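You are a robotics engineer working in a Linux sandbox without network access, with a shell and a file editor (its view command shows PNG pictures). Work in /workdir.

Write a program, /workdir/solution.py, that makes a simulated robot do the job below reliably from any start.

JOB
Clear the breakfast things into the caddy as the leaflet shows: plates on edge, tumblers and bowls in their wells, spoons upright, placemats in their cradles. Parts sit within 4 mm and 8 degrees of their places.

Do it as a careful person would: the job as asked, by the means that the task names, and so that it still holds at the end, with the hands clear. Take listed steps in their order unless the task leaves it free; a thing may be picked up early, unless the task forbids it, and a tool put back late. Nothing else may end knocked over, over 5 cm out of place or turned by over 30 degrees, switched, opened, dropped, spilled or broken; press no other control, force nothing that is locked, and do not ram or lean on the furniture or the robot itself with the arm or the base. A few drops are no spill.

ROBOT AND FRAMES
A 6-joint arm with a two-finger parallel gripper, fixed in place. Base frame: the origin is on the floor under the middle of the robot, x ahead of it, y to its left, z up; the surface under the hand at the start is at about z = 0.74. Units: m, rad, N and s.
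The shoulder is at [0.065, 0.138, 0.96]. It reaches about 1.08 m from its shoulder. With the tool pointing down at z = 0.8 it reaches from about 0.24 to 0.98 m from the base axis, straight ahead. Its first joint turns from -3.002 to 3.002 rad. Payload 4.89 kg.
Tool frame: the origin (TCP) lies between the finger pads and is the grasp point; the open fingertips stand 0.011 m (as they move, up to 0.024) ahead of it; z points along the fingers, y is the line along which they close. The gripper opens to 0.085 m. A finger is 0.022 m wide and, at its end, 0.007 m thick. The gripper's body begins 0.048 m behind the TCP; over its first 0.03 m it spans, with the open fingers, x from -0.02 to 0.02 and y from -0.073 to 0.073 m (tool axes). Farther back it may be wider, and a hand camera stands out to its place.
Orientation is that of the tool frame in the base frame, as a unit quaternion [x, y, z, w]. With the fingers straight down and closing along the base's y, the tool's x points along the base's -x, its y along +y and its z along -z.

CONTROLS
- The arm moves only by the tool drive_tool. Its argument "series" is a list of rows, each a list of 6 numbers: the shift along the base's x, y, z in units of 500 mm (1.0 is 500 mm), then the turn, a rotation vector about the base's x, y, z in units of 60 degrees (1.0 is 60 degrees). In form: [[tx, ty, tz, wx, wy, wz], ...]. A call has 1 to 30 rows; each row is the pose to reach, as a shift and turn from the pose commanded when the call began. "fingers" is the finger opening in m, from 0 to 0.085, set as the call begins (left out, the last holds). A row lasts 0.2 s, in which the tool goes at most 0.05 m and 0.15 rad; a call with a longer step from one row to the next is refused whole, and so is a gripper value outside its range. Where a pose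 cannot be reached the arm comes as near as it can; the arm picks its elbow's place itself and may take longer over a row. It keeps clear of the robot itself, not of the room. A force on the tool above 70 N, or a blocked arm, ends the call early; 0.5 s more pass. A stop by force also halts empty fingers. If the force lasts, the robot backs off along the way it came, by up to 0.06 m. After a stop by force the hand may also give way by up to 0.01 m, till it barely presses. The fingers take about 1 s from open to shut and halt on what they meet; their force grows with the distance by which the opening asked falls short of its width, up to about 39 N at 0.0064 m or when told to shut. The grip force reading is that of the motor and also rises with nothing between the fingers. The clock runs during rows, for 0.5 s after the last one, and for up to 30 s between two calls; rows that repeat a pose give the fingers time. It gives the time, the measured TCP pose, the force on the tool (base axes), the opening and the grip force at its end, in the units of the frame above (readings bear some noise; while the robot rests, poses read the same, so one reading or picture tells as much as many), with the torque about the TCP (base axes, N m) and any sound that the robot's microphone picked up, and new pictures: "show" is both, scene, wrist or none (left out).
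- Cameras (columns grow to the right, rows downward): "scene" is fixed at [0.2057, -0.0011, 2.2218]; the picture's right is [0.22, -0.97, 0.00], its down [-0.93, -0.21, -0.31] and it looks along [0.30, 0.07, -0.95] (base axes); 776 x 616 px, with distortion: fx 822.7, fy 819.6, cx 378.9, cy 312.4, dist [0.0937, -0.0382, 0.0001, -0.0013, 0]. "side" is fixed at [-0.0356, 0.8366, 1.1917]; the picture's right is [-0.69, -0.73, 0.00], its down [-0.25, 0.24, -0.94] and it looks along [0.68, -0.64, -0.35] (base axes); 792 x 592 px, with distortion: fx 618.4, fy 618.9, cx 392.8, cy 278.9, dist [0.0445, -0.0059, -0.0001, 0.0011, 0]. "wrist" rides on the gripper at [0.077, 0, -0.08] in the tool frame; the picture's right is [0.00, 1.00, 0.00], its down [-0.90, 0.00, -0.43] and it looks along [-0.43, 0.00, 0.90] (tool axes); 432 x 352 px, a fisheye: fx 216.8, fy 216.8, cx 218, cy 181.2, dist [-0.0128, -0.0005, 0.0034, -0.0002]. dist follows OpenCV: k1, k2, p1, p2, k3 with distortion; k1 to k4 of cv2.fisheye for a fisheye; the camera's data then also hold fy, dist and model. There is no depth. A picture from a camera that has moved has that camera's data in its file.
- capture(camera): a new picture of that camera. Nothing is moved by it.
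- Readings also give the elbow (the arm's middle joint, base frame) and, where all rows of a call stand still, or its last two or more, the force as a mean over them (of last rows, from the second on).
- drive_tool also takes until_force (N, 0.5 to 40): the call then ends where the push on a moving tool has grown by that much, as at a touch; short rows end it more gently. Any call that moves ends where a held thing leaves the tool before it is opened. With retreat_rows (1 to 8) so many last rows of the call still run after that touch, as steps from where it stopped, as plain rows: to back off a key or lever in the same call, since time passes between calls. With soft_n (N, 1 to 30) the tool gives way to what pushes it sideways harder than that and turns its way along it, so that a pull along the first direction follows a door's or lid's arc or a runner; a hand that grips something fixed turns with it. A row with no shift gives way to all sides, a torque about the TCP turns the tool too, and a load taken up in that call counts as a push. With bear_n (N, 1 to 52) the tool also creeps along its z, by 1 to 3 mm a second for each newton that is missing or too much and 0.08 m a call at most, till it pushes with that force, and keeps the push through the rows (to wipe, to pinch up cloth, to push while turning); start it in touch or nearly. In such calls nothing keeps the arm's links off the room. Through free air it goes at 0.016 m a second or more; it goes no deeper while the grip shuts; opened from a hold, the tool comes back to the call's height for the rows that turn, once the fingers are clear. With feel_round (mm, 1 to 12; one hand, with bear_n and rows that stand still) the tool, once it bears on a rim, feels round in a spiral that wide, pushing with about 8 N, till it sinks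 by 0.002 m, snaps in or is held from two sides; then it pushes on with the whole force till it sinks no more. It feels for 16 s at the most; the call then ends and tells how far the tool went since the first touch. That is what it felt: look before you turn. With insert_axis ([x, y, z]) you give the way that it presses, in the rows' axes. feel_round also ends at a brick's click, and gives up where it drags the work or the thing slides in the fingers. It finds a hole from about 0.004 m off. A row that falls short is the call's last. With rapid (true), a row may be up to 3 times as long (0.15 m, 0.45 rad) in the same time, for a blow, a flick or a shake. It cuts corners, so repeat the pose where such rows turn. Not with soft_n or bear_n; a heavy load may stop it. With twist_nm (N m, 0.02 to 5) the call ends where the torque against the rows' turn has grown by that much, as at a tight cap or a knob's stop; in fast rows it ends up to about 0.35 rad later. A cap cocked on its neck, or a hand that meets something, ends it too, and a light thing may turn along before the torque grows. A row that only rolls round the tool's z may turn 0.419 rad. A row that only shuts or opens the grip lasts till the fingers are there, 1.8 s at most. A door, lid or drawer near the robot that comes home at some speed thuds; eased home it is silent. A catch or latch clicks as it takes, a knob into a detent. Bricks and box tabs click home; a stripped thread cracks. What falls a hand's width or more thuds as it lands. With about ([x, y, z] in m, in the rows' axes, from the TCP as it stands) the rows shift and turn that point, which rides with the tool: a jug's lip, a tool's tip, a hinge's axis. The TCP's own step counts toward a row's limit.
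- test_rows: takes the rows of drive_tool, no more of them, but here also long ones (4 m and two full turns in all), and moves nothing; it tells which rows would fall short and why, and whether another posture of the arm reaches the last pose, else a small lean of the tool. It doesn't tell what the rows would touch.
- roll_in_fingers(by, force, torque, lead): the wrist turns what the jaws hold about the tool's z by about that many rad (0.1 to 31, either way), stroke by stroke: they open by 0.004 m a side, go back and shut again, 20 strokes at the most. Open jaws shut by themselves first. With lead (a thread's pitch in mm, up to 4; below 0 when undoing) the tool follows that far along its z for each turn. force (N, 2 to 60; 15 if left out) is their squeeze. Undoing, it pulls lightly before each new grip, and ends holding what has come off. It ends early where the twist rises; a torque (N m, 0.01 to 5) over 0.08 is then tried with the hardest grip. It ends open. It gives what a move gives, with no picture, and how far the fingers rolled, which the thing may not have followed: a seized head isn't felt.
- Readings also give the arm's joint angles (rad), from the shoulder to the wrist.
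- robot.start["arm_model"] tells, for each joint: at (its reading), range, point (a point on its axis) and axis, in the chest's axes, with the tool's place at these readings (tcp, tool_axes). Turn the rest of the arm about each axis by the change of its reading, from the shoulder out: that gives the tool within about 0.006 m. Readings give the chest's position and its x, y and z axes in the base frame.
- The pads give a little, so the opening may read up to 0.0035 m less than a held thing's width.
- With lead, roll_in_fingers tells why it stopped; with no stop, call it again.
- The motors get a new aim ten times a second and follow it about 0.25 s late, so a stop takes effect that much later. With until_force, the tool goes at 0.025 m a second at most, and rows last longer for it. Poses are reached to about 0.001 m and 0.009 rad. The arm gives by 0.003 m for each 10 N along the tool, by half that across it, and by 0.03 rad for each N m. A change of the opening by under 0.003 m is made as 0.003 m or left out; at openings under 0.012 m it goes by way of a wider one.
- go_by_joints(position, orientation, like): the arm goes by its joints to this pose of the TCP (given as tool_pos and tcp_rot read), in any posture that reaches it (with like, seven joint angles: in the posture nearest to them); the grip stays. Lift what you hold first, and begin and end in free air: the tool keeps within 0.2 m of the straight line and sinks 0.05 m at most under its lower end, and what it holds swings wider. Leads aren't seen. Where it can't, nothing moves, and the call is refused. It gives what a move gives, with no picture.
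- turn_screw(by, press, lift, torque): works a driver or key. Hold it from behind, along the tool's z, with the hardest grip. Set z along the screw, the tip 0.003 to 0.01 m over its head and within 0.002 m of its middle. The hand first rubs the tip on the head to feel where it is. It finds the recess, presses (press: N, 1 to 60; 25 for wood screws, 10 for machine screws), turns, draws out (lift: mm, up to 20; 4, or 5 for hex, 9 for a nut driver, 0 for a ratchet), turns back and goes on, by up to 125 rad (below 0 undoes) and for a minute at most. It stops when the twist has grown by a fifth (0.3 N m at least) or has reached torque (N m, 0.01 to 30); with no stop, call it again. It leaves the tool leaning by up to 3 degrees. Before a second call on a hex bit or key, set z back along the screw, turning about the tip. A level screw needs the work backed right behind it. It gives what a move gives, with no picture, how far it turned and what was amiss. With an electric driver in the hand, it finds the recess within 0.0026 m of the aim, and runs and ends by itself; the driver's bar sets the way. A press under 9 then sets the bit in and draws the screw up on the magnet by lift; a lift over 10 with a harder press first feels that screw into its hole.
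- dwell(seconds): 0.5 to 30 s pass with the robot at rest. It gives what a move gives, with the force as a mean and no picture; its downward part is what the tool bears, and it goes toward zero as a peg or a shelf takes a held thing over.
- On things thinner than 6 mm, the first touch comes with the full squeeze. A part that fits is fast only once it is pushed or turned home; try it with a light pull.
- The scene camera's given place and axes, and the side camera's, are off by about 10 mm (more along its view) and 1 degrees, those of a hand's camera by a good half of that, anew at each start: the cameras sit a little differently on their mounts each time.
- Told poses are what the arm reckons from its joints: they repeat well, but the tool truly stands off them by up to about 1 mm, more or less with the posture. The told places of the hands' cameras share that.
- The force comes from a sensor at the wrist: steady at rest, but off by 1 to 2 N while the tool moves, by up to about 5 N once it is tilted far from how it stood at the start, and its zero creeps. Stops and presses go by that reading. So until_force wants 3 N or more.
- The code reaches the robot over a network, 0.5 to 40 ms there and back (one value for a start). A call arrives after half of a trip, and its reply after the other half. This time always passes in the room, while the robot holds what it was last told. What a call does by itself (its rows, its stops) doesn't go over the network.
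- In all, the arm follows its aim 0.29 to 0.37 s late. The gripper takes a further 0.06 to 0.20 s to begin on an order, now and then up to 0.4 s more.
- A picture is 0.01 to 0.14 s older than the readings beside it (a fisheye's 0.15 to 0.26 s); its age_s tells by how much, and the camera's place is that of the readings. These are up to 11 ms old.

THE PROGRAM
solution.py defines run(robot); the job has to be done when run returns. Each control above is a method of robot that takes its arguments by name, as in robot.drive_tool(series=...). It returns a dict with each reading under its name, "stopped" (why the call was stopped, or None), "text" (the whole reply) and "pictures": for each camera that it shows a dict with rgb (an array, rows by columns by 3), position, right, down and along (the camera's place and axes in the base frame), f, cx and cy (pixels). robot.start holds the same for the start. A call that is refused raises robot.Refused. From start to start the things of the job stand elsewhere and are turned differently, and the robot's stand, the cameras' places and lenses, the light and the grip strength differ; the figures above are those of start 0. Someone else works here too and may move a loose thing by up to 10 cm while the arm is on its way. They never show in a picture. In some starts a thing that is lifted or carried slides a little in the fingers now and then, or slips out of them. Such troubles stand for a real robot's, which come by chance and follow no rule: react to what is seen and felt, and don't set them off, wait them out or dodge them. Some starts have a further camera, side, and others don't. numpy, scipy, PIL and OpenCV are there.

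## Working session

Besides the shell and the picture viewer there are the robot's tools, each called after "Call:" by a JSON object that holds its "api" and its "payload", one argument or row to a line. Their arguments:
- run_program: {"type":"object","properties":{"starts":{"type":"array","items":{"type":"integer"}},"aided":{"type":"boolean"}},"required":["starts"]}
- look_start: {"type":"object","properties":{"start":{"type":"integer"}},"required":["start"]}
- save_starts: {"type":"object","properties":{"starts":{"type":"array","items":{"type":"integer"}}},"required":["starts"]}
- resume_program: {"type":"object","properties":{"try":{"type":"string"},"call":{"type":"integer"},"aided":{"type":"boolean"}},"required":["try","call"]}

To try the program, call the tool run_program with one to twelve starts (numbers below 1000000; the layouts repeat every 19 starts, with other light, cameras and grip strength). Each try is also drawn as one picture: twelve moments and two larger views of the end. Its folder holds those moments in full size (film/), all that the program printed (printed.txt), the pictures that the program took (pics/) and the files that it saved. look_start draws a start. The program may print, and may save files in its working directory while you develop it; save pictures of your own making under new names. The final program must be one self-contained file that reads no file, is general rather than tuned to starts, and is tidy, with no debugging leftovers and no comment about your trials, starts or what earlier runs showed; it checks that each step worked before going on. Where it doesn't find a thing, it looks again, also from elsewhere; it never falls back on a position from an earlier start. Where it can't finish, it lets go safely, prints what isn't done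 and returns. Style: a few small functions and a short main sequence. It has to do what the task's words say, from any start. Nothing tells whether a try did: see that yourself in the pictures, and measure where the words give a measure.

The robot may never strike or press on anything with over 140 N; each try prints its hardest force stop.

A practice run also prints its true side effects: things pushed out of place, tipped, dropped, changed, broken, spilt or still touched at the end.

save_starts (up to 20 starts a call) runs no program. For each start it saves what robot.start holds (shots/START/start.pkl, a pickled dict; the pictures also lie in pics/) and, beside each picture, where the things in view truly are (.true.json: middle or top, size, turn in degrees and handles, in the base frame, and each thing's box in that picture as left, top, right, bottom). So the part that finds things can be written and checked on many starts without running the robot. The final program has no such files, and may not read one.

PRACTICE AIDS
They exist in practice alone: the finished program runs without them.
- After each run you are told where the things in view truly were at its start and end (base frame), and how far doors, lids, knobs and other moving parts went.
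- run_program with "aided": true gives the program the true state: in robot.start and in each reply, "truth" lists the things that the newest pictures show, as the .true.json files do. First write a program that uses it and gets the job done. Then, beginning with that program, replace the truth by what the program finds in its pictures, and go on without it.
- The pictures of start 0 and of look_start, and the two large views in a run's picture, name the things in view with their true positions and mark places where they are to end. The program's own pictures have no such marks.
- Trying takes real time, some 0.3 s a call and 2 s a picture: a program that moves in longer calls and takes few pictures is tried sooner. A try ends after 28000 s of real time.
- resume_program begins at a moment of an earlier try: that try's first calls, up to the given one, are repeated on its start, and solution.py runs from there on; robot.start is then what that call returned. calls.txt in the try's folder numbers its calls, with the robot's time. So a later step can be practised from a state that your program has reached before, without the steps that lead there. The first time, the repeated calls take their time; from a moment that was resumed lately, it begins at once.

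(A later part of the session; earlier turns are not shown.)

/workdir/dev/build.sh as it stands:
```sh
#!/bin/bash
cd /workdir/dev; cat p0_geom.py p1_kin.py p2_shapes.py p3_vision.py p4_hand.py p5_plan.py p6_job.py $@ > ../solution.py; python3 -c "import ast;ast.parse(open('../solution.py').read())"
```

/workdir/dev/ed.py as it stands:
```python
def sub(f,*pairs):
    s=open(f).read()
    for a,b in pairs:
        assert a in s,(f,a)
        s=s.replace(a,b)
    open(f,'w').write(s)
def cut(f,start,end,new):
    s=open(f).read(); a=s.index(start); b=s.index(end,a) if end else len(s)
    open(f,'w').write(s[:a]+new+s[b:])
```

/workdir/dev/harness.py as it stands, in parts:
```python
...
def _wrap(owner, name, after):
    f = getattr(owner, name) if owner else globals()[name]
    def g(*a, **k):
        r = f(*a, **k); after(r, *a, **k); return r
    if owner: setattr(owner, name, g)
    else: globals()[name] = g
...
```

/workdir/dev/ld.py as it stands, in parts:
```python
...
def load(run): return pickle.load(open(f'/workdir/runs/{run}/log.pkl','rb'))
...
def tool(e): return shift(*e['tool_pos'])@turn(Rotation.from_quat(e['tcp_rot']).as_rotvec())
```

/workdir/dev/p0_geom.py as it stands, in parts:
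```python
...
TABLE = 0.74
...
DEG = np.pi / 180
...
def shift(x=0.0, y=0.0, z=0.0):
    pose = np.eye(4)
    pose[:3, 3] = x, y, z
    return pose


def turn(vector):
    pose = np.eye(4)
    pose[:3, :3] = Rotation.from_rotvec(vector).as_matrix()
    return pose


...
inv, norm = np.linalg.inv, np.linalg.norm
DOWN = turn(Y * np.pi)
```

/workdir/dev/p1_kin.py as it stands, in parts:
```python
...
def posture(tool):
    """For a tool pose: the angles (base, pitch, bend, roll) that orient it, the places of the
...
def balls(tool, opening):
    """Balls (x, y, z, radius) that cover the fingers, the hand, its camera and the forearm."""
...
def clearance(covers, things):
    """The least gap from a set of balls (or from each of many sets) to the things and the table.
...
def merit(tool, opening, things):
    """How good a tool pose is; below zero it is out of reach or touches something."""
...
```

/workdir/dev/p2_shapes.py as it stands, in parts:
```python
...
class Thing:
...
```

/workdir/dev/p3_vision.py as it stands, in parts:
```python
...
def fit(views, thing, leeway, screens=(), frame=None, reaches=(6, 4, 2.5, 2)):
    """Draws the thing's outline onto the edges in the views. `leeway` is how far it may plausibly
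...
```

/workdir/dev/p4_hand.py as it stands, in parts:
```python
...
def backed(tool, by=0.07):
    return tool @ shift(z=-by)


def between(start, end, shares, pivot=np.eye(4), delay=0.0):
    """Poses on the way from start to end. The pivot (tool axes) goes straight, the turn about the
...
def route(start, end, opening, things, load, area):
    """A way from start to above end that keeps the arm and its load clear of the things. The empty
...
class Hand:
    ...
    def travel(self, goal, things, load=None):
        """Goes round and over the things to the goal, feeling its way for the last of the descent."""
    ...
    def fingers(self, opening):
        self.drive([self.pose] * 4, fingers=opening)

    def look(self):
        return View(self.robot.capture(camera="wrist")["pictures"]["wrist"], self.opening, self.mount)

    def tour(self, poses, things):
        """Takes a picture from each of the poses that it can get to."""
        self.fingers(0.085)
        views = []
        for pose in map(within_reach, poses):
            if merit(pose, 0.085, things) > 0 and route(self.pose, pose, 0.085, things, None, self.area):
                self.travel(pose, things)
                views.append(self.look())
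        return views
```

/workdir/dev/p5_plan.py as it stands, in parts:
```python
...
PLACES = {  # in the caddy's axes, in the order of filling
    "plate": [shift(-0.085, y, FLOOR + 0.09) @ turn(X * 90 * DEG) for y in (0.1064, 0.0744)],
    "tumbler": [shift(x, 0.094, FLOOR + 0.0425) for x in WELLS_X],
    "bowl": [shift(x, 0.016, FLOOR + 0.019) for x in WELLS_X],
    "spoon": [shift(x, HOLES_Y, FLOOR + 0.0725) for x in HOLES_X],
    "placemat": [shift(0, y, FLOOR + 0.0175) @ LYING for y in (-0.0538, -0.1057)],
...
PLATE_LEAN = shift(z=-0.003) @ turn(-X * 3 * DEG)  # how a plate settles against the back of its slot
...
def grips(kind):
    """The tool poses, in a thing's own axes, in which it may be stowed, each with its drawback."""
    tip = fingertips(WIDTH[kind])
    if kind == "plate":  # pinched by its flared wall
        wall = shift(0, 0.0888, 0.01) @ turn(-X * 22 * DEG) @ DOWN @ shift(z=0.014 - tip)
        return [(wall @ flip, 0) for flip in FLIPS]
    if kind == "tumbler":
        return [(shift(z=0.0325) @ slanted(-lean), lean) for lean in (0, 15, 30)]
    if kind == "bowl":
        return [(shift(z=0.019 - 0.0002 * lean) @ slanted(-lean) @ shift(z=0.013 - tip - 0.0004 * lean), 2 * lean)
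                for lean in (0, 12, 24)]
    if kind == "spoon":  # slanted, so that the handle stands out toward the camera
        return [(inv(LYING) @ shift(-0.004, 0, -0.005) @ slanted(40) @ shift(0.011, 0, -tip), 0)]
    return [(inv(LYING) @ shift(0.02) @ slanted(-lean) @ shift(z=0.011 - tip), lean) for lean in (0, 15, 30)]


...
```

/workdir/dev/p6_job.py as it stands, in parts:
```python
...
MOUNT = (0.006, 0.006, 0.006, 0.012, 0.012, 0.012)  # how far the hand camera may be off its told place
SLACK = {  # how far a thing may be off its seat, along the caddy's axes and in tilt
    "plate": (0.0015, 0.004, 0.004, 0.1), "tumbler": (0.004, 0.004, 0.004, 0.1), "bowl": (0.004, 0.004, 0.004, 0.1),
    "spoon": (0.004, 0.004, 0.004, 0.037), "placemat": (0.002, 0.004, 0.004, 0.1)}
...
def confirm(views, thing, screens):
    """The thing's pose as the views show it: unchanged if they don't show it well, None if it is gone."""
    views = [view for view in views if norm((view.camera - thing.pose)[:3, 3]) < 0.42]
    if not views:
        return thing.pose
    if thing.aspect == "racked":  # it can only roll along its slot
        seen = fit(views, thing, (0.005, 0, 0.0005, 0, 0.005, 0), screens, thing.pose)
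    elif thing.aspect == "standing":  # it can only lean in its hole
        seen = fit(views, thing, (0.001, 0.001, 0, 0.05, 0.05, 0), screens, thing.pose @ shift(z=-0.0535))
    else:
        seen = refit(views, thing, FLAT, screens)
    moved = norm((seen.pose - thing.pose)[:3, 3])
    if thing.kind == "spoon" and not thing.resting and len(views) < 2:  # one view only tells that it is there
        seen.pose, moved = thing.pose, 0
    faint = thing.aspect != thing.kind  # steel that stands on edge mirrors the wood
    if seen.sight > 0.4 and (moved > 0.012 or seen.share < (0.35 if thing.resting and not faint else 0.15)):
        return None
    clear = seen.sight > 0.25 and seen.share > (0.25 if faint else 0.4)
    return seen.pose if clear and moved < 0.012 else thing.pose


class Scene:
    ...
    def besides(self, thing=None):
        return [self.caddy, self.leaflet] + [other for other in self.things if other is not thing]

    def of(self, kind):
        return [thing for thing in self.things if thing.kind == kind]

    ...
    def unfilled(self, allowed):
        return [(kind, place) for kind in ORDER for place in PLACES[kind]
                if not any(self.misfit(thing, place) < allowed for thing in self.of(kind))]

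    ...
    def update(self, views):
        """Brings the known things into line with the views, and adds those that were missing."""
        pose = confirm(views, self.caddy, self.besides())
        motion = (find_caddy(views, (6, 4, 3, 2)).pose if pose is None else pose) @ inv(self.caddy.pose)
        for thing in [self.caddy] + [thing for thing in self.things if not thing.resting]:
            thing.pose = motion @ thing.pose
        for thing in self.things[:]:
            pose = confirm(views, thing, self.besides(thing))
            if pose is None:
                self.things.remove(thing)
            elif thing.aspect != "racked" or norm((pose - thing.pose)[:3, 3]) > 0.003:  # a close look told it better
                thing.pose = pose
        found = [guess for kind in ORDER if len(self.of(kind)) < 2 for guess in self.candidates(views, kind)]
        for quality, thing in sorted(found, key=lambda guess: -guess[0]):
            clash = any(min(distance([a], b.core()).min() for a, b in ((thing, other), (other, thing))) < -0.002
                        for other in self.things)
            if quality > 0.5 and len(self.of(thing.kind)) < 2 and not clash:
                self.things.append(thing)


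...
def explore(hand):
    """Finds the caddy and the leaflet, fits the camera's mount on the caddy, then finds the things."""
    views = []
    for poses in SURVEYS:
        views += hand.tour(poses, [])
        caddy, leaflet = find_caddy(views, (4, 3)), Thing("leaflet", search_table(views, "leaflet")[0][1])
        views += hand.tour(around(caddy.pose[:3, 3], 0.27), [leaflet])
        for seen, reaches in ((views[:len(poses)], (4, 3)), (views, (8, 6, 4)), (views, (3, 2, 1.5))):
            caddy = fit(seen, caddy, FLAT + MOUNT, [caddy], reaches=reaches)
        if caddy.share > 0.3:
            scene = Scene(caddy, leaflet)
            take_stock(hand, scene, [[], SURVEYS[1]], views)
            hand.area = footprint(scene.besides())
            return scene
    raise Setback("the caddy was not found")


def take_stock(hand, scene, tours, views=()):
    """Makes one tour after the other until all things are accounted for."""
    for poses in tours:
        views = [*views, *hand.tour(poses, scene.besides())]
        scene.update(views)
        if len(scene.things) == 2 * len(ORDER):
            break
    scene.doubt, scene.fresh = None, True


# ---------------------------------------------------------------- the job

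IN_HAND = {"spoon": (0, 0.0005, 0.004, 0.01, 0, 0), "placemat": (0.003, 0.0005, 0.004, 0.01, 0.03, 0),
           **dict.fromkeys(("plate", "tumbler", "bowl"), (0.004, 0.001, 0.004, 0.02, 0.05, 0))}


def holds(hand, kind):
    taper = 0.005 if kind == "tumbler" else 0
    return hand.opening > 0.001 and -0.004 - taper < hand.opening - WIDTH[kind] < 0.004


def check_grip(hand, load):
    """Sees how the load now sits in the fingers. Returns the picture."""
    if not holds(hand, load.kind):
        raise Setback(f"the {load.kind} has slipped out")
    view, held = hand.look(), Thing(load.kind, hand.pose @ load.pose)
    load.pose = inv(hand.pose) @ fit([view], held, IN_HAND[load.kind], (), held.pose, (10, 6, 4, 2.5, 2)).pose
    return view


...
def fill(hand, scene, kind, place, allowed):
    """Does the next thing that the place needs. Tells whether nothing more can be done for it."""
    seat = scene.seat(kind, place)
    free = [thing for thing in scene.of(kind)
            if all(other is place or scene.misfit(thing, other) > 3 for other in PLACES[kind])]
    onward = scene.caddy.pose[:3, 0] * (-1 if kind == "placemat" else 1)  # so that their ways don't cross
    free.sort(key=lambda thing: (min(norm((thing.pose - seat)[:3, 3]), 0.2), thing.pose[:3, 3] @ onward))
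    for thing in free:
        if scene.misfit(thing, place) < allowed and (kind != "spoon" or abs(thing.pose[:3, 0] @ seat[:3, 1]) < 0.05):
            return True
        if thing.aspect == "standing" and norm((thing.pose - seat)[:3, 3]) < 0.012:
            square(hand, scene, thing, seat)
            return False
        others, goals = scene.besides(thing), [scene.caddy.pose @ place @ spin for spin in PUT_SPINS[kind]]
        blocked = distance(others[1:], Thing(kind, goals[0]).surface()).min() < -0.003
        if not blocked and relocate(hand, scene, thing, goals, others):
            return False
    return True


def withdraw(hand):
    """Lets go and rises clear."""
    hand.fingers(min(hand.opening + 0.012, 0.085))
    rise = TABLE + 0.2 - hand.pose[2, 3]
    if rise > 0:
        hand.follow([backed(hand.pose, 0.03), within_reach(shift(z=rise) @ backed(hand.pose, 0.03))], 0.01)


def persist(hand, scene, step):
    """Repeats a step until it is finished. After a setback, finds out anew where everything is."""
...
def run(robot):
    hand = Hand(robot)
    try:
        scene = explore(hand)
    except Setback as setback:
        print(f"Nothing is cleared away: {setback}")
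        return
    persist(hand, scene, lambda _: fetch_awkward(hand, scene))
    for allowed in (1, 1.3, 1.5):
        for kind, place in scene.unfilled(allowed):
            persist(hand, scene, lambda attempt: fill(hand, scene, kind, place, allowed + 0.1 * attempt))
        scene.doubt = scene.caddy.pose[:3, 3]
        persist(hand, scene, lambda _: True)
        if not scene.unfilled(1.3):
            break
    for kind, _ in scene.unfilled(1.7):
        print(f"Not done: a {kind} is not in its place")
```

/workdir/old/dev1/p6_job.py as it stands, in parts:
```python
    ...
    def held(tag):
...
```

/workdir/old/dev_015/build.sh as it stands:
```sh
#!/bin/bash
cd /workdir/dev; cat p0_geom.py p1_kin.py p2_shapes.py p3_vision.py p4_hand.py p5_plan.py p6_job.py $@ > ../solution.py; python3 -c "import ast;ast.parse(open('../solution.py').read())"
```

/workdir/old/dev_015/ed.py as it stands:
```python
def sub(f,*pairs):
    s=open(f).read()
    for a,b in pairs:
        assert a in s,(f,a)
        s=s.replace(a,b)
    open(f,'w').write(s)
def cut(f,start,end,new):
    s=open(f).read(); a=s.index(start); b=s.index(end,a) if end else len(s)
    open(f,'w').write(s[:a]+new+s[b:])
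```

```bash
cd /workdir/dev && python3 - <<'EOF'
exec(open('ed.py').read())
import glob
def anywhere(*pairs):
    for a,b in pairs:
        hits=[f for f in sorted(glob.glob('p[0-6]_*.py')) if a in open(f).read()]
        assert len(hits)==1,(hits,a)
        sub(hits[0],(a,b))
anywhere(
('''        self.fingers(0.085)
        views = []
        for pose in map(within_reach, poses):
            if merit(pose, 0.085, things) > 0 and route(self.pose, pose, 0.085, things, None, self.area):
                self.travel(pose, things)
                views.append(self.look())
''','''        views = []
        for pose in map(within_reach, poses):
            if merit(pose, 0.085, things) > 0 and route(self.pose, pose, self.opening, things, None, self.area):
                self.travel(pose, things)
                if self.opening < 0.083:
                    self.fingers(0.085)
                views.append(self.look())
'''),
('"plate": (0.0015, 0.004, 0.004, 0.1)','"plate": (0.0013, 0.004, 0.004, 0.1)'),
('''SLACK = {  # how far''','''ALONG_SLOT = (0.005, 0, 0.0005, 0, 0.005, 0)  # a racked plate can only roll
SLACK = {  # how far'''),
('''    if thing.aspect == "racked":  # it can only roll along its slot
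        seen = fit(views, thing, (0.005, 0, 0.0005, 0, 0.005, 0), screens, thing.pose)
''','''    if thing.aspect == "racked":
        seen = fit(views, thing, ALONG_SLOT, screens, thing.pose)
'''),
('''    return seen.pose if clear and moved < 0.012 else thing.pose
''','''    least = 0.003 if thing.aspect == "racked" else 0  # anything finer is left to gauge_plates
    return seen.pose if clear and least < moved < 0.012 else thing.pose
'''),
('''            elif thing.aspect != "racked" or norm((pose - thing.pose)[:3, 3]) > 0.003:  # a close look told it better
''','''            else:
'''),
('''    scene.doubt, scene.fresh = None, True

''','''    scene.doubt, scene.fresh = None, True


def gauge_plates(hand, scene):
    """Measures how far the racked plates have rolled, which shows best from the front and above."""
    plates = [plate for plate in scene.of("plate") if plate.aspect == "racked"]
    poses = [scene.caddy.pose @ shift(-0.085, y, 0.237) @ turn(Z * 90 * DEG) @ DOWN for y in (0.05, 0.02)]
    views = hand.tour(poses if plates else [], scene.besides())
    for plate in plates if views else []:
        seen = fit(views, plate, ALONG_SLOT, scene.besides(plate), plate.pose)
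        if seen.share > 0.15:
            plate.pose = seen.pose
    return True

'''),
('''    load.pose = inv(hand.pose) @ fit([view], held, IN_HAND[load.kind], (), held.pose, (10, 6, 4, 2.5, 2)).pose
''','''    if held.aspect != "racked":
        load.pose = inv(hand.pose) @ fit([view], held, IN_HAND[load.kind], (), held.pose, (10, 6, 4, 2.5, 2)).pose
'''),
('''    seat = scene.seat(kind, place)
    free = [''','''    if kind == "plate":
        gauge_plates(hand, scene)
    seat = scene.seat(kind, place)
    free = ['''),
('''def withdraw(hand):
    """Lets go and rises clear."""
    hand.fingers(min(hand.opening + 0.012, 0.085))
    rise = TABLE + 0.2 - hand.pose[2, 3]
''','''def withdraw(hand, height=0.2):
    """Lets go and rises clear."""
    hand.fingers(min(hand.opening + 0.012, 0.085))
    rise = TABLE + height - hand.pose[2, 3]
'''),
('''        persist(hand, scene, lambda _: True)
        if not scene.unfilled(1.3):
            break
''','''        persist(hand, scene, lambda _: gauge_plates(hand, scene))
        if not scene.unfilled(1.3):
            break
    withdraw(hand, 0.3)
'''))
EOF
cat >> harness.py <<'EOF'
_wrap(None, 'gauge_plates', lambda r, hand, scene: print('  gauged', [(1000 * min((((t.pose - scene.seat('plate', p))[:3, 3] @ scene.caddy.pose[:3, :3]) for p in PLACES['plate']), key=norm)).round(1) for t in scene.of('plate') if t.aspect == 'racked']))
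EOF
./build.sh harness.py && cd .. && diff <(cat old/src029/p[0-6]_*.py) <(cat dev/p[0-6]_*.py) | head -90
```

```text
581d580
<         self.fingers(0.085)
584c583
<             if merit(pose, 0.085, things) > 0 and route(self.pose, pose, 0.085, things, None, self.area):
---
>             if merit(pose, 0.085, things) > 0 and route(self.pose, pose, self.opening, things, None, self.area):
585a585,586
>                 if self.opening < 0.083:
>                     self.fingers(0.085)
733a735
> ALONG_SLOT = (0.005, 0, 0.0005, 0, 0.005, 0)  # a racked plate can only roll
735c737
<     "plate": (0.0015, 0.004, 0.004, 0.1), "tumbler": (0.004, 0.004, 0.004, 0.1), "bowl": (0.004, 0.004, 0.004, 0.1),
---
>     "plate": (0.0013, 0.004, 0.004, 0.1), "tumbler": (0.004, 0.004, 0.004, 0.1), "bowl": (0.004, 0.004, 0.004, 0.1),
762,763c764,765
<     if thing.aspect == "racked":  # it can only roll along its slot
<         seen = fit(views, thing, (0.005, 0, 0.0005, 0, 0.005, 0), screens, thing.pose)
---
>     if thing.aspect == "racked":
>         seen = fit(views, thing, ALONG_SLOT, screens, thing.pose)
775c777,778
<     return seen.pose if clear and moved < 0.012 else thing.pose
---
>     least = 0.003 if thing.aspect == "racked" else 0  # anything finer is left to gauge_plates
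>     return seen.pose if clear and least < moved < 0.012 else thing.pose
844c847
<             elif thing.aspect != "racked" or norm((pose - thing.pose)[:3, 3]) > 0.003:  # a close look told it better
---
>             else:
885a889,900
> def gauge_plates(hand, scene):
>     """Measures how far the racked plates have rolled, which shows best from the front and above."""
>     plates = [plate for plate in scene.of("plate") if plate.aspect == "racked"]
>     poses = [scene.caddy.pose @ shift(-0.085, y, 0.237) @ turn(Z * 90 * DEG) @ DOWN for y in (0.05, 0.02)]
>     views = hand.tour(poses if plates else [], scene.besides())
>     for plate in plates if views else []:
>         seen = fit(views, plate, ALONG_SLOT, scene.besides(plate), plate.pose)
>         if seen.share > 0.15:
>             plate.pose = seen.pose
>     return True
> 
> 
902c917,918
<     load.pose = inv(hand.pose) @ fit([view], held, IN_HAND[load.kind], (), held.pose, (10, 6, 4, 2.5, 2)).pose
---
>     if held.aspect != "racked":
>         load.pose = inv(hand.pose) @ fit([view], held, IN_HAND[load.kind], (), held.pose, (10, 6, 4, 2.5, 2)).pose
1039a1056,1057
>     if kind == "plate":
>         gauge_plates(hand, scene)
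1058c1076
< def withdraw(hand):
---
> def withdraw(hand, height=0.2):
1061c1079
<     rise = TABLE + 0.2 - hand.pose[2, 3]
---
>     rise = TABLE + height - hand.pose[2, 3]
1096c1114
<         persist(hand, scene, lambda _: True)
---
>         persist(hand, scene, lambda _: gauge_plates(hand, scene))
1098a1117
>     withdraw(hand, 0.3)
```

Call:
{"api": "run_program", "payload": {
  "starts": [209,217,220,222,226,224],
  "aided": true
}}

```text
start 209: the program ran to its end; ended at 814 s after 338 calls; force stops 0; side effects: none; picture: runs/033_start209/film.png
truly, at the start (base frame, m): clearing caddy middle [0.636, 0.168, 0.784], turned 175.0 degrees; breakfast plate middle [0.582, 0.428, 0.75], turned -86.0 degrees; steel curry bowl middle [0.924, 0.411, 0.759], turned 92.0 degrees; steel tumbler middle [0.727, 0.485, 0.782], turned -95.0 degrees; breakfast spoon middle [0.838, 0.447, 0.746], turned 76.0 degrees; rolled placemat middle [0.709, 0.597, 0.757], turned -6.0 degrees; breakfast plate middle [0.551, -0.155, 0.75], turned -119.0 degrees; steel curry bowl middle [0.734, -0.141, 0.759], turned -106.0 degrees; steel tumbler middle [0.816, -0.04, 0.782], turned -40.0 degrees; breakfast spoon middle [0.836, -0.219, 0.746], turned -101.0 degrees; rolled placemat middle [0.628, -0.357, 0.757], turned 10.0 degrees
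truly, at the end (base frame, m): clearing caddy middle [0.637, 0.168, 0.784], turned 175.0 degrees; breakfast plate middle [0.714, 0.084, 0.841], turned 179.0 degrees; steel curry bowl middle [0.577, 0.159, 0.771], turned 46.0 degrees; steel tumbler middle [0.493, 0.086, 0.794], turned -100.0 degrees; breakfast spoon middle [0.76, 0.151, 0.824], turned -85.0 degrees; rolled placemat middle [0.642, 0.22, 0.769], turned -5.0 degrees; breakfast plate middle [0.711, 0.053, 0.841], turned -178.0 degrees; steel curry bowl middle [0.5, 0.165, 0.771], turned -108.0 degrees; steel tumbler middle [0.571, 0.079, 0.794], turned -41.0 degrees; breakfast spoon middle [0.892, -0.041, 0.746], turned -90.0 degrees; rolled placemat middle [0.646, 0.273, 0.769], turned -5.0 degrees; leaflet middle [0.998, 0.002, 0.873], turned -85.0 degrees
{'Looking again: stopped in row 7: the held thing left the tool; the commanded pose is now t': 1, 'Looking again: stopped in row 13: the held thing left the tool; the commanded pose is now': 1, 'Not done: a spoon is not in its place': 1}

start 217: the program ran to its end; ended at 757 s after 317 calls; force stops 0; side effects: none; picture: runs/033_start217/film.png
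truly, at the start (base frame, m): clearing caddy middle [0.559, -0.029, 0.784], turned 15.0 degrees; breakfast plate middle [0.453, 0.27, 0.75], turned -95.0 degrees; steel curry bowl middle [0.609, 0.277, 0.759], turned -80.0 degrees; steel tumbler middle [0.85, 0.142, 0.782], turned 164.0 degrees; breakfast spoon middle [0.733, 0.297, 0.746], turned 71.0 degrees; rolled placemat middle [0.596, 0.412, 0.757], turned 1.0 degrees; breakfast plate middle [0.475, -0.335, 0.75], turned -20.0 degrees; steel curry bowl middle [0.642, -0.3, 0.759], turned -92.0 degrees; steel tumbler middle [0.498, -0.584, 0.782], turned 147.0 degrees; breakfast spoon middle [0.73, -0.325, 0.746], turned -80.0 degrees; rolled placemat middle [0.515, -0.486, 0.757], turned 1.0 degrees; leaflet middle [0.891, -0.156, 0.873], turned -93.0 degrees
truly, at the end (base frame, m): clearing caddy middle [0.559, -0.029, 0.784], turned 15.0 degrees; breakfast plate middle [0.458, 0.025, 0.841], turned -160.0 degrees; steel curry bowl middle [0.688, 0.021, 0.771], turned -84.0 degrees; steel tumbler middle [0.667, 0.095, 0.794], turned 162.0 degrees; breakfast spoon middle [0.515, -0.033, 0.824], turned 109.0 degrees; rolled placemat middle [0.571, -0.08, 0.769], turned 14.0 degrees; breakfast plate middle [0.449, 0.055, 0.841], turned 15.0 degrees; steel curry bowl middle [0.612, 0.001, 0.771], turned -97.0 degrees; steel tumbler middle [0.591, 0.077, 0.794], turned 147.0 degrees; breakfast spoon middle [0.437, -0.054, 0.824], turned 109.0 degrees; rolled placemat middle [0.587, -0.132, 0.769], turned 15.0 degrees
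{'Looking again: the fingers did not get hold of the plate': 1, 'Looking again: the placemat has been moved': 1}

start 220: the program ran to its end; ended at 927 s after 389 calls; force stops 0; side effects: none; picture: runs/033_start220/film.png
truly, at the start (base frame, m): clearing caddy middle [0.492, 0.082, 0.784], turned 88.0 degrees; breakfast plate middle [0.447, 0.383, 0.75], turned -91.0 degrees; steel curry bowl middle [0.864, 0.373, 0.759], turned -126.0 degrees; steel tumbler middle [0.601, 0.369, 0.782], turned -94.0 degrees; breakfast spoon middle [0.757, 0.298, 0.746], turned 95.0 degrees; rolled placemat middle [0.551, 0.54, 0.757], turned -6.0 degrees; breakfast plate middle [0.466, -0.216, 0.75], turned -6.0 degrees; steel curry bowl middle [0.634, -0.164, 0.759], turned -97.0 degrees; steel tumbler middle [0.636, -0.302, 0.782], turned -87.0 degrees; breakfast spoon middle [0.715, -0.217, 0.746], turned -88.0 degrees; rolled placemat middle [0.496, -0.421, 0.757], turned 19.0 degrees
truly, at the end (base frame, m): clearing caddy middle [0.492, 0.082, 0.784], turned 88.0 degrees; breakfast plate middle [0.413, -0.001, 0.841], turned -92.0 degrees; steel curry bowl middle [0.481, 0.217, 0.771], turned -131.0 degrees; steel tumbler middle [0.403, 0.219, 0.794], turned -92.0 degrees; breakfast spoon middle [0.483, 0.038, 0.824], turned -173.0 degrees; rolled placemat middle [0.545, 0.08, 0.769], turned -91.0 degrees; breakfast plate middle [0.381, 0.001, 0.841], turned -91.0 degrees; steel curry bowl middle [0.478, 0.14, 0.771], turned -94.0 degrees; steel tumbler middle [0.4, 0.141, 0.794], turned -101.0 degrees; breakfast spoon middle [0.481, -0.042, 0.824], turned -171.0 degrees; rolled placemat middle [0.598, 0.078, 0.769], turned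 88.0 degrees
{'Looking again: the fingers did not get hold of the plate': 1, 'Looking again: the spoon did not go in': 1}

start 222: the program ran to its end; ended at 972 s after 422 calls; force stops 0; side effects: none; picture: runs/033_start222/film.png
truly, at the start (base frame, m): clearing caddy middle [0.758, 0.07, 0.784], turned -90.0 degrees; breakfast plate middle [0.681, 0.365, 0.75], turned -5.0 degrees; steel curry bowl middle [0.958, 0.169, 0.759], turned 167.0 degrees; steel tumbler middle [0.838, 0.352, 0.782], turned -114.0 degrees; breakfast spoon middle [0.95, 0.364, 0.746], turned 123.0 degrees; rolled placemat middle [0.831, 0.529, 0.757], turned 12.0 degrees; breakfast plate middle [0.675, -0.235, 0.75], turned -20.0 degrees; steel curry bowl middle [0.841, -0.213, 0.759], turned -91.0 degrees; steel tumbler middle [0.846, -0.325, 0.782], turned -91.0 degrees; breakfast spoon middle [0.949, -0.204, 0.746], turned -84.0 degrees; rolled placemat middle [0.769, -0.406, 0.757], turned -2.0 degrees
truly, at the end (base frame, m): clearing caddy middle [0.757, 0.07, 0.784], turned -90.0 degrees; breakfast plate middle [0.867, 0.155, 0.841], turned -92.0 degrees; steel curry bowl middle [0.775, 0.012, 0.771], turned 150.0 degrees; steel tumbler middle [0.853, 0.012, 0.794], turned -104.0 degrees; breakfast spoon middle [0.766, 0.194, 0.824], turned 10.0 degrees; rolled placemat middle [0.652, 0.07, 0.769], turned 90.0 degrees; breakfast plate middle [0.835, 0.154, 0.841], turned 87.0 degrees; steel curry bowl middle [0.774, -0.067, 0.771], turned -93.0 degrees; steel tumbler middle [0.853, -0.066, 0.794], turned -94.0 degrees; breakfast spoon middle [0.764, 0.115, 0.824], turned 3.0 degrees; rolled placemat middle [0.705, 0.07, 0.769], turned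 90.0 degrees
{'Looking again: the fingers did not get hold of the bowl': 1, 'Looking again: stopped in row 6: the held thing left the tool; the commanded pose is now t': 1}

start 226: the program ran to its end; ended at 710 s after 258 calls; force stops 0; side effects: none; picture: runs/033_start226/film.png
truly, at the start (base frame, m): clearing caddy middle [0.626, 0.039, 0.784], turned -169.0 degrees; breakfast plate middle [0.51, 0.325, 0.75], turned -92.0 degrees; steel curry bowl middle [0.681, 0.32, 0.759], turned -85.0 degrees; steel tumbler middle [0.572, 0.549, 0.782], turned 22.0 degrees; breakfast spoon middle [0.826, 0.298, 0.746], turned 62.0 degrees; rolled placemat middle [0.575, 0.462, 0.757], turned 0.0 degrees; breakfast plate middle [0.524, -0.302, 0.75], turned -90.0 degrees; steel curry bowl middle [0.689, -0.204, 0.759], turned -91.0 degrees; steel tumbler middle [0.673, -0.349, 0.782], turned -58.0 degrees; breakfast spoon middle [0.801, -0.312, 0.746], turned -89.0 degrees; rolled placemat middle [0.591, -0.458, 0.757], turned -10.0 degrees
truly, at the end (base frame, m): clearing caddy middle [0.626, 0.039, 0.784], turned -169.0 degrees; breakfast plate middle [0.73, -0.053, 0.841], turned -157.0 degrees; steel curry bowl middle [0.681, 0.32, 0.759], turned -85.0 degrees; steel tumbler middle [0.572, 0.549, 0.782], turned 22.0 degrees; breakfast spoon middle [0.826, 0.298, 0.746], turned 62.0 degrees; rolled placemat middle [0.575, 0.462, 0.757], turned 0.0 degrees; breakfast plate middle [0.524, -0.302, 0.75], turned -90.0 degrees; steel curry bowl middle [0.689, -0.204, 0.759], turned -91.0 degrees; steel tumbler middle [0.673, -0.349, 0.782], turned -58.0 degrees; breakfast spoon middle [0.801, -0.312, 0.746], turned -89.0 degrees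; rolled placemat middle [0.591, -0.458, 0.757], turned -10.0 degrees; leaflet middle [0.945, -0.053, 0.873], turned -88.0 degrees
{'Looking again: no clear way for the arm': 108, 'Not done: a plate is not in its place': 1, 'Not done: a tumbler is not in its place': 2, 'Not done: a bowl is not in its place': 2, 'Not done: a spoon is not in its place': 2, 'Not done: a placemat is not in its place': 2}

start 224: the program ran to its end; ended at 776 s after 358 calls; force stops 0; side effects: none; picture: runs/033_start224/film.png
truly, at the start (base frame, m): clearing caddy middle [0.707, 0.079, 0.784], turned -95.0 degrees; breakfast plate middle [0.575, 0.375, 0.75], turned -90.0 degrees; steel curry bowl middle [0.729, 0.369, 0.759], turned 46.0 degrees; steel tumbler middle [0.92, 0.229, 0.782], turned -57.0 degrees; breakfast spoon middle [0.889, 0.363, 0.746], turned 91.0 degrees; rolled placemat middle [0.648, 0.539, 0.757], turned -14.0 degrees; breakfast plate middle [0.559, -0.236, 0.75], turned 10.0 degrees; steel curry bowl middle [0.74, -0.194, 0.759], turned -90.0 degrees; steel tumbler middle [0.715, -0.296, 0.782], turned -21.0 degrees; breakfast spoon middle [0.867, -0.228, 0.746], turned -94.0 degrees; rolled placemat middle [0.612, -0.422, 0.757], turned -12.0 degrees
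truly, at the end (base frame, m): clearing caddy middle [0.707, 0.079, 0.784], turned -95.0 degrees; breakfast plate middle [0.824, 0.156, 0.841], turned -92.0 degrees; steel curry bowl middle [0.719, 0.02, 0.771], turned 44.0 degrees; steel tumbler middle [0.796, 0.012, 0.794], turned -87.0 degrees; breakfast spoon middle [0.724, 0.202, 0.824], turned 4.0 degrees; rolled placemat middle [0.601, 0.088, 0.769], turned -95.0 degrees; breakfast plate middle [0.792, 0.157, 0.841], turned 84.0 degrees; steel curry bowl middle [0.711, -0.057, 0.771], turned -94.0 degrees; steel tumbler middle [0.79, -0.064, 0.794], turned -25.0 degrees; breakfast spoon middle [0.717, 0.123, 0.824], turned 1.0 degrees; rolled placemat middle [0.654, 0.084, 0.769], turned 86.0 degrees
{}
```

```bash
cd /workdir && cp old/solution_029.py solution.py; grep -v "^  fit update" runs/033_start226/trace.txt | sed -n '/== plate/,$p' | head -50 | cut -c1-190; echo ......; grep -n "== \|Looking\|gauged\|cand\|Not" runs/033_start209/trace.txt | cut -c1-230 | tail -32
```

```text
== plate from [0.509 0.324 0.75 ] to [ 0.728 -0.05   0.842] opening 0.016  t=42 cpu=26
    [pic 10 call 25 grasp]
  fit grasp plate n1 share 0.99 sight 0.77 moved [0.2 0.3 0. ] 0.0deg err [0.7 0.8 0. ]
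    [pic 11 call 30 check_grip]
  fit check_grip plate n1 share 0.98 sight 0.64 moved [-0.1 -0.1 -1.6] 0.7deg err [ 0.7 -0.6  0.4]
    [pic 12 call 33 check_grip]
  fit check_grip plate n1 share 0.71 sight 0.64 moved [-0.  -0.8  0.5] 1.9deg err [0.6 1.8 0.1]
    [call 37] stopped in row 9: the force on the tool changed by as much as was aske F=[0.7, 4.6, -0.4] w=0.0032
  feel short 2.1 deliver
    [pic 13 call 40 transfer]
  fit transfer plate n1 share 0.42 sight 0.66 moved [0.8 0.5 0. ] 0.0deg err [ 0.5 -0.6 -0.8]
  misfit 0.00 [0. 0. 0.]
  gauged [array([0., 0., 0.])]
  gauged [array([0., 0., 0.])]
== plate from [ 0.522 -0.302  0.75 ] to [ 0.722 -0.018  0.842] opening 0.016  t=112 cpu=28
Looking again: no clear way for the arm
  gauged [array([0., 0., 0.])]
== plate from [ 0.522 -0.302  0.75 ] to [ 0.722 -0.018  0.842] opening 0.016  t=116 cpu=28
Looking again: no clear way for the arm
  gauged [array([0., 0., 0.])]
== plate from [ 0.522 -0.302  0.75 ] to [ 0.722 -0.018  0.842] opening 0.016  t=120 cpu=29
Looking again: no clear way for the arm
  gauged [array([0., 0., 0.])]
== plate from [ 0.522 -0.302  0.75 ] to [ 0.722 -0.018  0.842] opening 0.016  t=124 cpu=30
Looking again: no clear way for the arm
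== tumbler from [0.572 0.549 0.783] to [ 0.586 -0.064  0.794] opening 0.078  t=129 cpu=31
Looking again: no clear way for the arm
== tumbler from [0.572 0.549 0.783] to [ 0.586 -0.064  0.794] opening 0.078  t=133 cpu=32
Looking again: no clear way for the arm
== tumbler from [0.572 0.549 0.783] to [ 0.586 -0.064  0.794] opening 0.078  t=137 cpu=33
Looking again: no clear way for the arm
== tumbler from [0.572 0.549 0.783] to [ 0.586 -0.064  0.794] opening 0.078  t=141 cpu=34
Looking again: no clear way for the arm
== tumbler from [0.572 0.549 0.783] to [ 0.508 -0.079  0.794] opening 0.078  t=145 cpu=35
Looking again: no clear way for the arm
== tumbler from [0.572 0.549 0.783] to [ 0.508 -0.079  0.794] opening 0.078  t=149 cpu=36
Looking again: no clear way for the arm
== tumbler from [0.572 0.549 0.783] to [ 0.508 -0.079  0.794] opening 0.078  t=154 cpu=37
Looking again: no clear way for the arm
== tumbler from [0.572 0.549 0.783] to [ 0.508 -0.079  0.794] opening 0.078  t=158 cpu=38
Looking again: no clear way for the arm
== bowl from [0.68  0.318 0.759] to [0.571 0.012 0.771] opening 0.085  t=163 cpu=39
Looking again: no clear way for the arm
== bowl from [0.68  0.318 0.759] to [0.571 0.012 0.771] opening 0.085  t=167 cpu=40
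Looking again: no clear way for the arm
== bowl from [0.68  0.318 0.759] to [0.571 0.012 0.771] opening 0.085  t=171 cpu=41
Looking again: no clear way for the arm
== bowl from [0.68  0.318 0.759] to [0.571 0.012 0.771] opening 0.085  t=175 cpu=42
Looking again: no clear way for the arm
== bowl from [0.68  0.318 0.759] to [ 0.494 -0.003  0.771] opening 0.085  t=179 cpu=43
......
16:  cand plate 1.01(0.96 s3.0 [ 0.55  -0.154  0.75 ] t0) 0.94(0.89 s4.0 [0.581 0.428 0.75 ] t0) 0.26(0.21 s2.0 [0.918 0.482 0.75 ] t0) 0.22(0.19 s1.4 [0.436 0.81  0.75 ] t0) 0.20(0.17 s1.3 [0.273 0.722 0.75 ] t0)
17:  cand tumbler 0.83(0.78 s3.2 [ 0.815 -0.039  0.782] t0) 0.72(1.00 s1.0 [0.725 0.485 0.783] t0) 0.32(0.27 s2.0 [ 0.485 -0.144  0.782] t0) 0.30(0.25 s2.1 [0.885 0.42  0.783] t0) 0.20(0.15 s2.1 [ 0.774 -0.281  0.782] t0)
18:  cand bowl 1.05(1.00 s3.2 [0.922 0.411 0.759] t0) 0.89(0.84 s4.0 [ 0.733 -0.14   0.759] t0) 0.49(0.49 s1.3 [0.739 0.488 0.759] t0) 0.31(0.26 s2.0 [ 0.494 -0.159  0.759] t0) 0.24(0.19 s1.8 [ 0.595 -0.173  0.759] t0)
19:  cand spoon 0.95(0.90 s2.1 [0.836 0.448 0.746] t89) 0.73(0.68 s3.9 [ 0.835 -0.217  0.746] t89) 0.63(0.58 s2.9 [0.822 0.387 0.746] t89) 0.59(0.54 s4.0 [ 0.847 -0.157  0.746] t89) 0.39(0.38 s1.3 [0.834 0.489 0.746] t89)
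20:  cand placemat 0.78(0.73 s2.2 [ 0.625 -0.357  0.758] t89) 0.77(0.72 s2.2 [ 0.63  -0.356  0.758] t89) 0.74(0.69 s2.9 [ 0.626 -0.357  0.757] t89) 0.67(0.62 s2.9 [ 0.616 -0.359  0.758] t89) 0.65(0.60 s2.0 [0.704 0.598 0.757] t89)
21:  gauged []
22:== plate from [ 0.55  -0.154  0.75 ] to [0.712 0.056 0.842] opening 0.016  t=41 cpu=25
37:  gauged [array([-3.6, -0.6,  0. ])]
38:== plate from [0.715 0.053 0.842] to [0.712 0.056 0.842] opening 0.016  t=120 cpu=27
48:  gauged [array([-0.6, -0.1,  0. ])]
52:  gauged [array([-0.3, -0.2,  0. ])]
53:== plate from [0.581 0.428 0.75 ] to [0.714 0.088 0.842] opening 0.016  t=154 cpu=29
67:  gauged [array([-0.2, -0.4,  0. ]), array([ 0.2, -1.2,  0.1])]
68:== tumbler from [ 0.815 -0.039  0.782] to [0.571 0.08  0.794] opening 0.078  t=212 cpu=31
83:== tumbler from [0.725 0.485 0.783] to [0.492 0.087 0.794] opening 0.078  t=250 cpu=34
98:== bowl from [0.922 0.411 0.759] to [0.577 0.158 0.771] opening 0.085  t=287 cpu=35
111:== bowl from [ 0.733 -0.14   0.759] to [0.499 0.165 0.771] opening 0.085  t=324 cpu=37
124:== spoon from [ 0.835 -0.217  0.746] to [0.759 0.152 0.824] opening 0.022  t=366 cpu=39
130:Looking again: stopped in row 7: the held thing left the tool; the commanded pose is now the measured one
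143:  cand spoon 0.94(0.89 s4.0 [ 0.798 -0.135  0.746] t89) 0.85(0.90 s4.0 [ 0.798 -0.135  0.745] t89) 0.72(0.67 s4.0 [ 0.805 -0.075  0.746] t89) 0.63(0.68 s4.0 [ 0.805 -0.075  0.745] t89) 0.47(0.47 s1.3 [0.822 0.384 0.746] t89)
144:== spoon from [ 0.798 -0.135  0.746] to [0.759 0.151 0.824] opening 0.022  t=417 cpu=48
150:Looking again: stopped in row 13: the held thing left the tool; the commanded pose is now the measured one
162:  cand spoon 0.95(0.90 s2.4 [0.837 0.445 0.746] t89) 0.83(0.78 s3.4 [ 0.892 -0.04   0.746] t89) 0.75(0.70 s2.8 [0.892 0.021 0.746] t89) 0.74(0.79 s3.3 [ 0.892 -0.04   0.745] t88) 0.72(0.67 s2.8 [0.822 0.386 0.746] t89)
163:== spoon from [0.836 0.448 0.746] to [0.81  0.42  0.746] opening 0.022  t=476 cpu=68
174:== spoon from [0.81  0.42  0.746] to [0.759 0.151 0.824] opening 0.022  t=533 cpu=79
187:== placemat from [0.704 0.598 0.757] to [0.64  0.222 0.769] opening 0.055  t=614 cpu=90
199:== placemat from [ 0.628 -0.356  0.757] to [0.645 0.274 0.769] opening 0.055  t=663 cpu=92
230:  gauged [array([ 0.7, -3.7,  0.2]), array([ 0. , -1.9,  0.1])]
250:  gauged [array([ 0.8, -4.2,  0.2]), array([ 0.1, -2.3,  0.1])]
270:  gauged [array([ 1. , -4.6,  0.2]), array([ 0.2, -2.4,  0.1])]
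271:Not done: a spoon is not in its place
```

View /workdir/runs/033_start209/film.png

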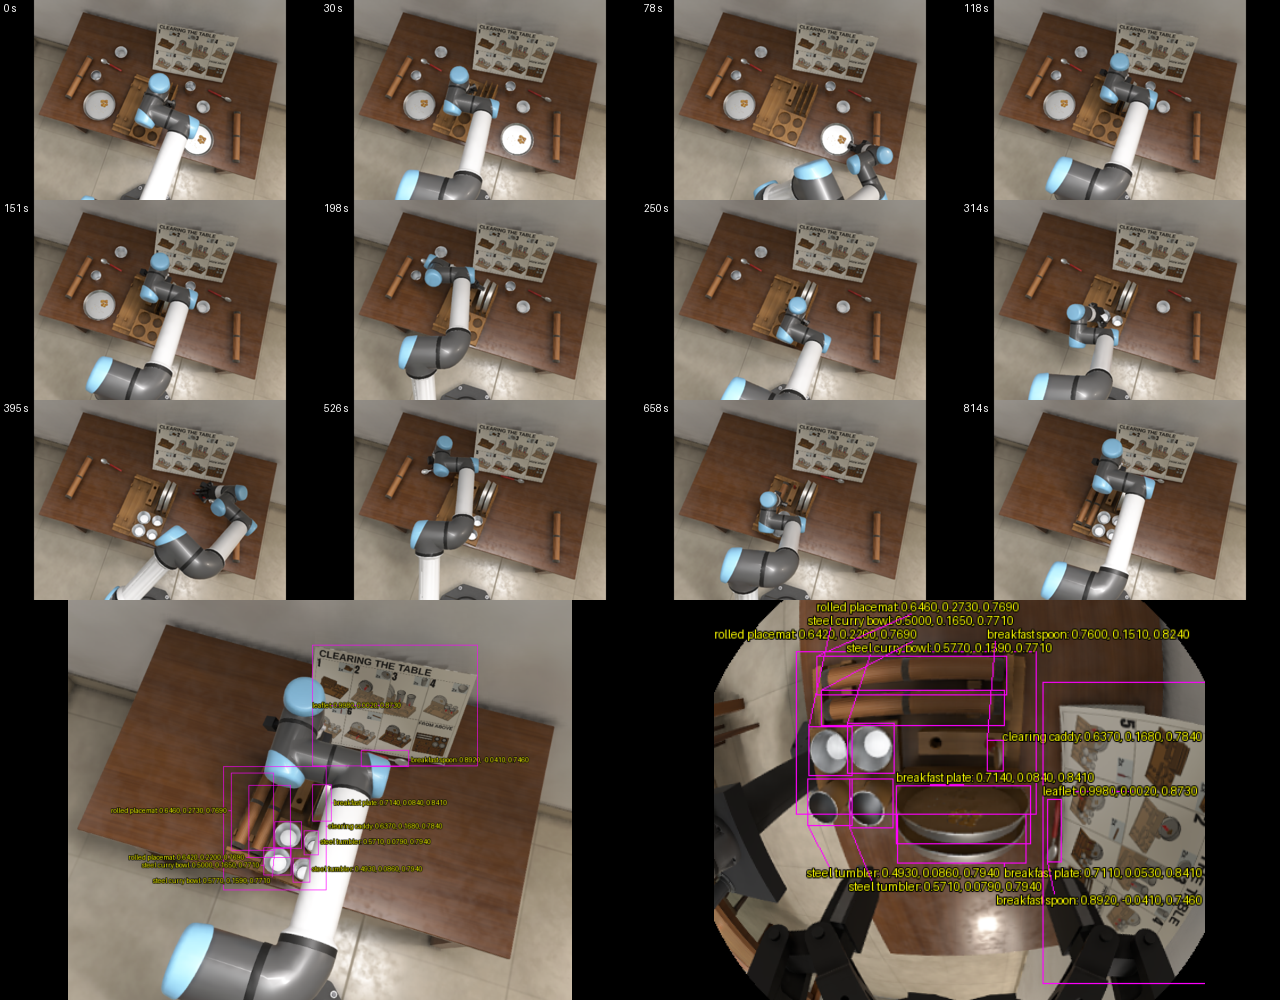

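```bash
cd /workdir && sed -n 210,232p runs/033_start209/trace.txt | cut -c1-170; grep -h gauged runs/033_start2{17,20,22,24}/trace.txt; python3 - <<'EOF'
exec(open('/workdir/dev/ld.py').read())
log=load('033_start226'); e=log[-1]; t=tool(e); K=[Thing(k,p) for k,p in e['known']]
print(t[:3,3], posture(t)[0]/DEG, posture(t)[2])
C=K[0].pose; K.append(Thing('plate',C@PLACES['plate'][0]@PLATE_LEAN))
g=C@shift(-0.085,0.05,0.237)@turn(Z*90*DEG)@DOWN
print(posture(g)[0]/DEG,posture(g)[2],merit(g,.085,K), clearance(balls(t,.014),K))
for p in between(t,g,np.linspace(0,1,9)): print('   ',p[:3,3].round(3).tolist(),(posture(p)[0]/DEG).round(0),round(posture(p)[2],3))
for by in (0,.01,.02,.03): print(posture(backed(t,-by))[0]/DEG,posture(backed(t,-by))[2])
EOF
```

```text
  misfit 0.33 [-0.7 -0.3  0. ]
    [pic 75 call 299 tour]
    [pic 76 call 301 tour]
    [pic 77 call 303 tour]
    [pic 78 call 305 tour]
  fit update caddy n4 share 0.70 sight 2.10 moved [-0.   0.7 -0. ] 0.2deg err [ 1.1 -1.2  0. ]
  fit update plate n4 share 0.40 sight 2.29 moved [2.1 0.4 0. ] 0.2deg err [ 0.8 -3.7 -1. ]
  fit update plate n4 share 0.61 sight 3.04 moved [ 0.2 -1.5 -0.1] 0.0deg err [ 0.  -0.4 -0.8]
  fit update tumbler n4 share 0.99 sight 3.79 moved [-1.7 -1.7 -0. ] 6.2deg err [ 0.2 -0.7 -0.3]
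  fit update tumbler n4 share 0.66 sight 4.00 moved [ 0.2 -0.9 -0. ] 1.9deg err [ 1.1 -0.3 -0.3]
  fit update bowl n4 share 0.95 sight 4.00 moved [-2.  -0.1 -0. ] 0.1deg err [ 0.6 -0.7  0.2]
  fit update bowl n4 share 0.95 sight 3.88 moved [ 0.3 -0.5 -0. ] 0.1deg err [ 0.4 -0.1  0.2]
  fit update spoon n1 share 0.85 sight 0.37 moved [1.8 1.7 0. ] 2.5deg err [-1.3 -2.8  0. ]
  fit update spoon n4 share 0.90 sight 3.75 moved [ 0.5  0.  -0. ] 0.3deg err [ 0.2 -1.3 -0.3]
  fit update placemat n4 share 0.69 sight 4.00 moved [-1.4 -0.7 -0. ] 0.2deg err [ 2.  -1.6 -0.3]
  fit update placemat n4 share 0.63 sight 4.00 moved [-1.3 -0.7 -0. ] 0.3deg err [ 1.5 -1.  -0.3]
    [pic 79 call 308 tour]
    [pic 80 call 310 tour]
  fit gauge_plates plate n2 share 0.51 sight 1.40 moved [2.6 0.3 0. ] 0.0deg err [ 0.3 -3.6 -1. ]
  fit gauge_plates plate n2 share 0.58 sight 1.76 moved [0.2 0.7 0. ] 0.1deg err [-0.1 -2.6 -0.9]
  gauged [array([ 0.7, -3.7,  0.2]), array([ 0. , -1.9,  0.1])]
    [pic 81 call 312 tour]
    [pic 82 call 314 tour]
  gauged []
  gauged []
  gauged [array([-0.8, -0.1,  0. ])]
  gauged [array([-0.8, -0.4,  0. ])]
  gauged [array([-1., -1.,  0.]), array([ 0.7, -1.1,  0.1])]
  gauged [array([-0.5, -1.6,  0.1]), array([ 1.2, -1.3,  0.1])]
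  gauged []
  gauged [array([ 2. , -0.2,  0. ])]
  gauged [array([0., 0., 0.])]
  gauged [array([0., 0., 0.])]
  gauged [array([0., 0., 0.])]
  gauged [array([0., 0., 0.]), array([ 1. ,  0.1, -0. ])]
  gauged [array([-0.,  0.,  0.]), array([-0.2, -0.1,  0. ])]
  gauged []
  gauged [array([ 0.1, -0.7,  0. ])]
  gauged [array([-0.3, -1.1,  0.1])]
  gauged [array([-0.3, -1.5,  0.1])]
  gauged [array([-0.4, -1.7,  0.1]), array([ 0.3, -1.3,  0.1])]
  gauged [array([-0.3, -1.7,  0.1]), array([ 0.6, -1.5,  0.1])]
  gauged [array([-0.6, -1.6,  0.1]), array([ 0.4, -1.5,  0.1])]
  gauged []
  gauged [array([ 2.2, -0.8,  0. ])]
  gauged [array([-0.5, -0.9,  0. ])]
  gauged [array([-0.6, -1.4,  0.1])]
  gauged [array([-0.5, -1.6,  0.1]), array([ 0.5, -1. ,  0.1])]
  gauged [array([-0.8, -1.9,  0.1]), array([ 0. , -1.6,  0.1])]
  gauged [array([-0.5, -2. ,  0.1]), array([ 0.2, -1.7,  0.1])]
[0.72 0.   0.94] [  8.31  -6.4  -69.75   6.66] -0.017423016676967995
[-11.28   0.    -0.   -67.94] 0.2022112260115424 0.02678234568202541 0.02693166925183429
    [0.719, 0.002, 0.944] [  8.  -6. -70.   7.] -0.017
    [0.719, 0.003, 0.948] [  7.  14. -60. -15.] 0.149
    [0.719, 0.003, 0.952] [  5.  21. -49. -26.] 0.162
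    [0.718, 0.003, 0.956] [  2.  22. -39. -33.] 0.134
    [0.718, 0.004, 0.96] [ -1.  21. -28. -38.] 0.121
    [0.718, 0.004, 0.964] [ -4.  18. -19. -44.] 0.123
    [0.718, 0.005, 0.969] [ -7.  14. -11. -51.] 0.139
    [0.718, 0.005, 0.973] [-10.   8.  -4. -59.] 0.167
    [0.718, 0.006, 0.977] [-11.   0.  -0. -68.] 0.202
[  8.31  -6.4  -69.75   6.66] -0.017423016676967995
[  7.47  -8.64 -69.64   9.05] -0.015510879488060736
[  6.63 -10.86 -69.5   11.42] -0.013033333839513439
[  5.8  -13.05 -69.33  13.75] -0.010001008845337278
```

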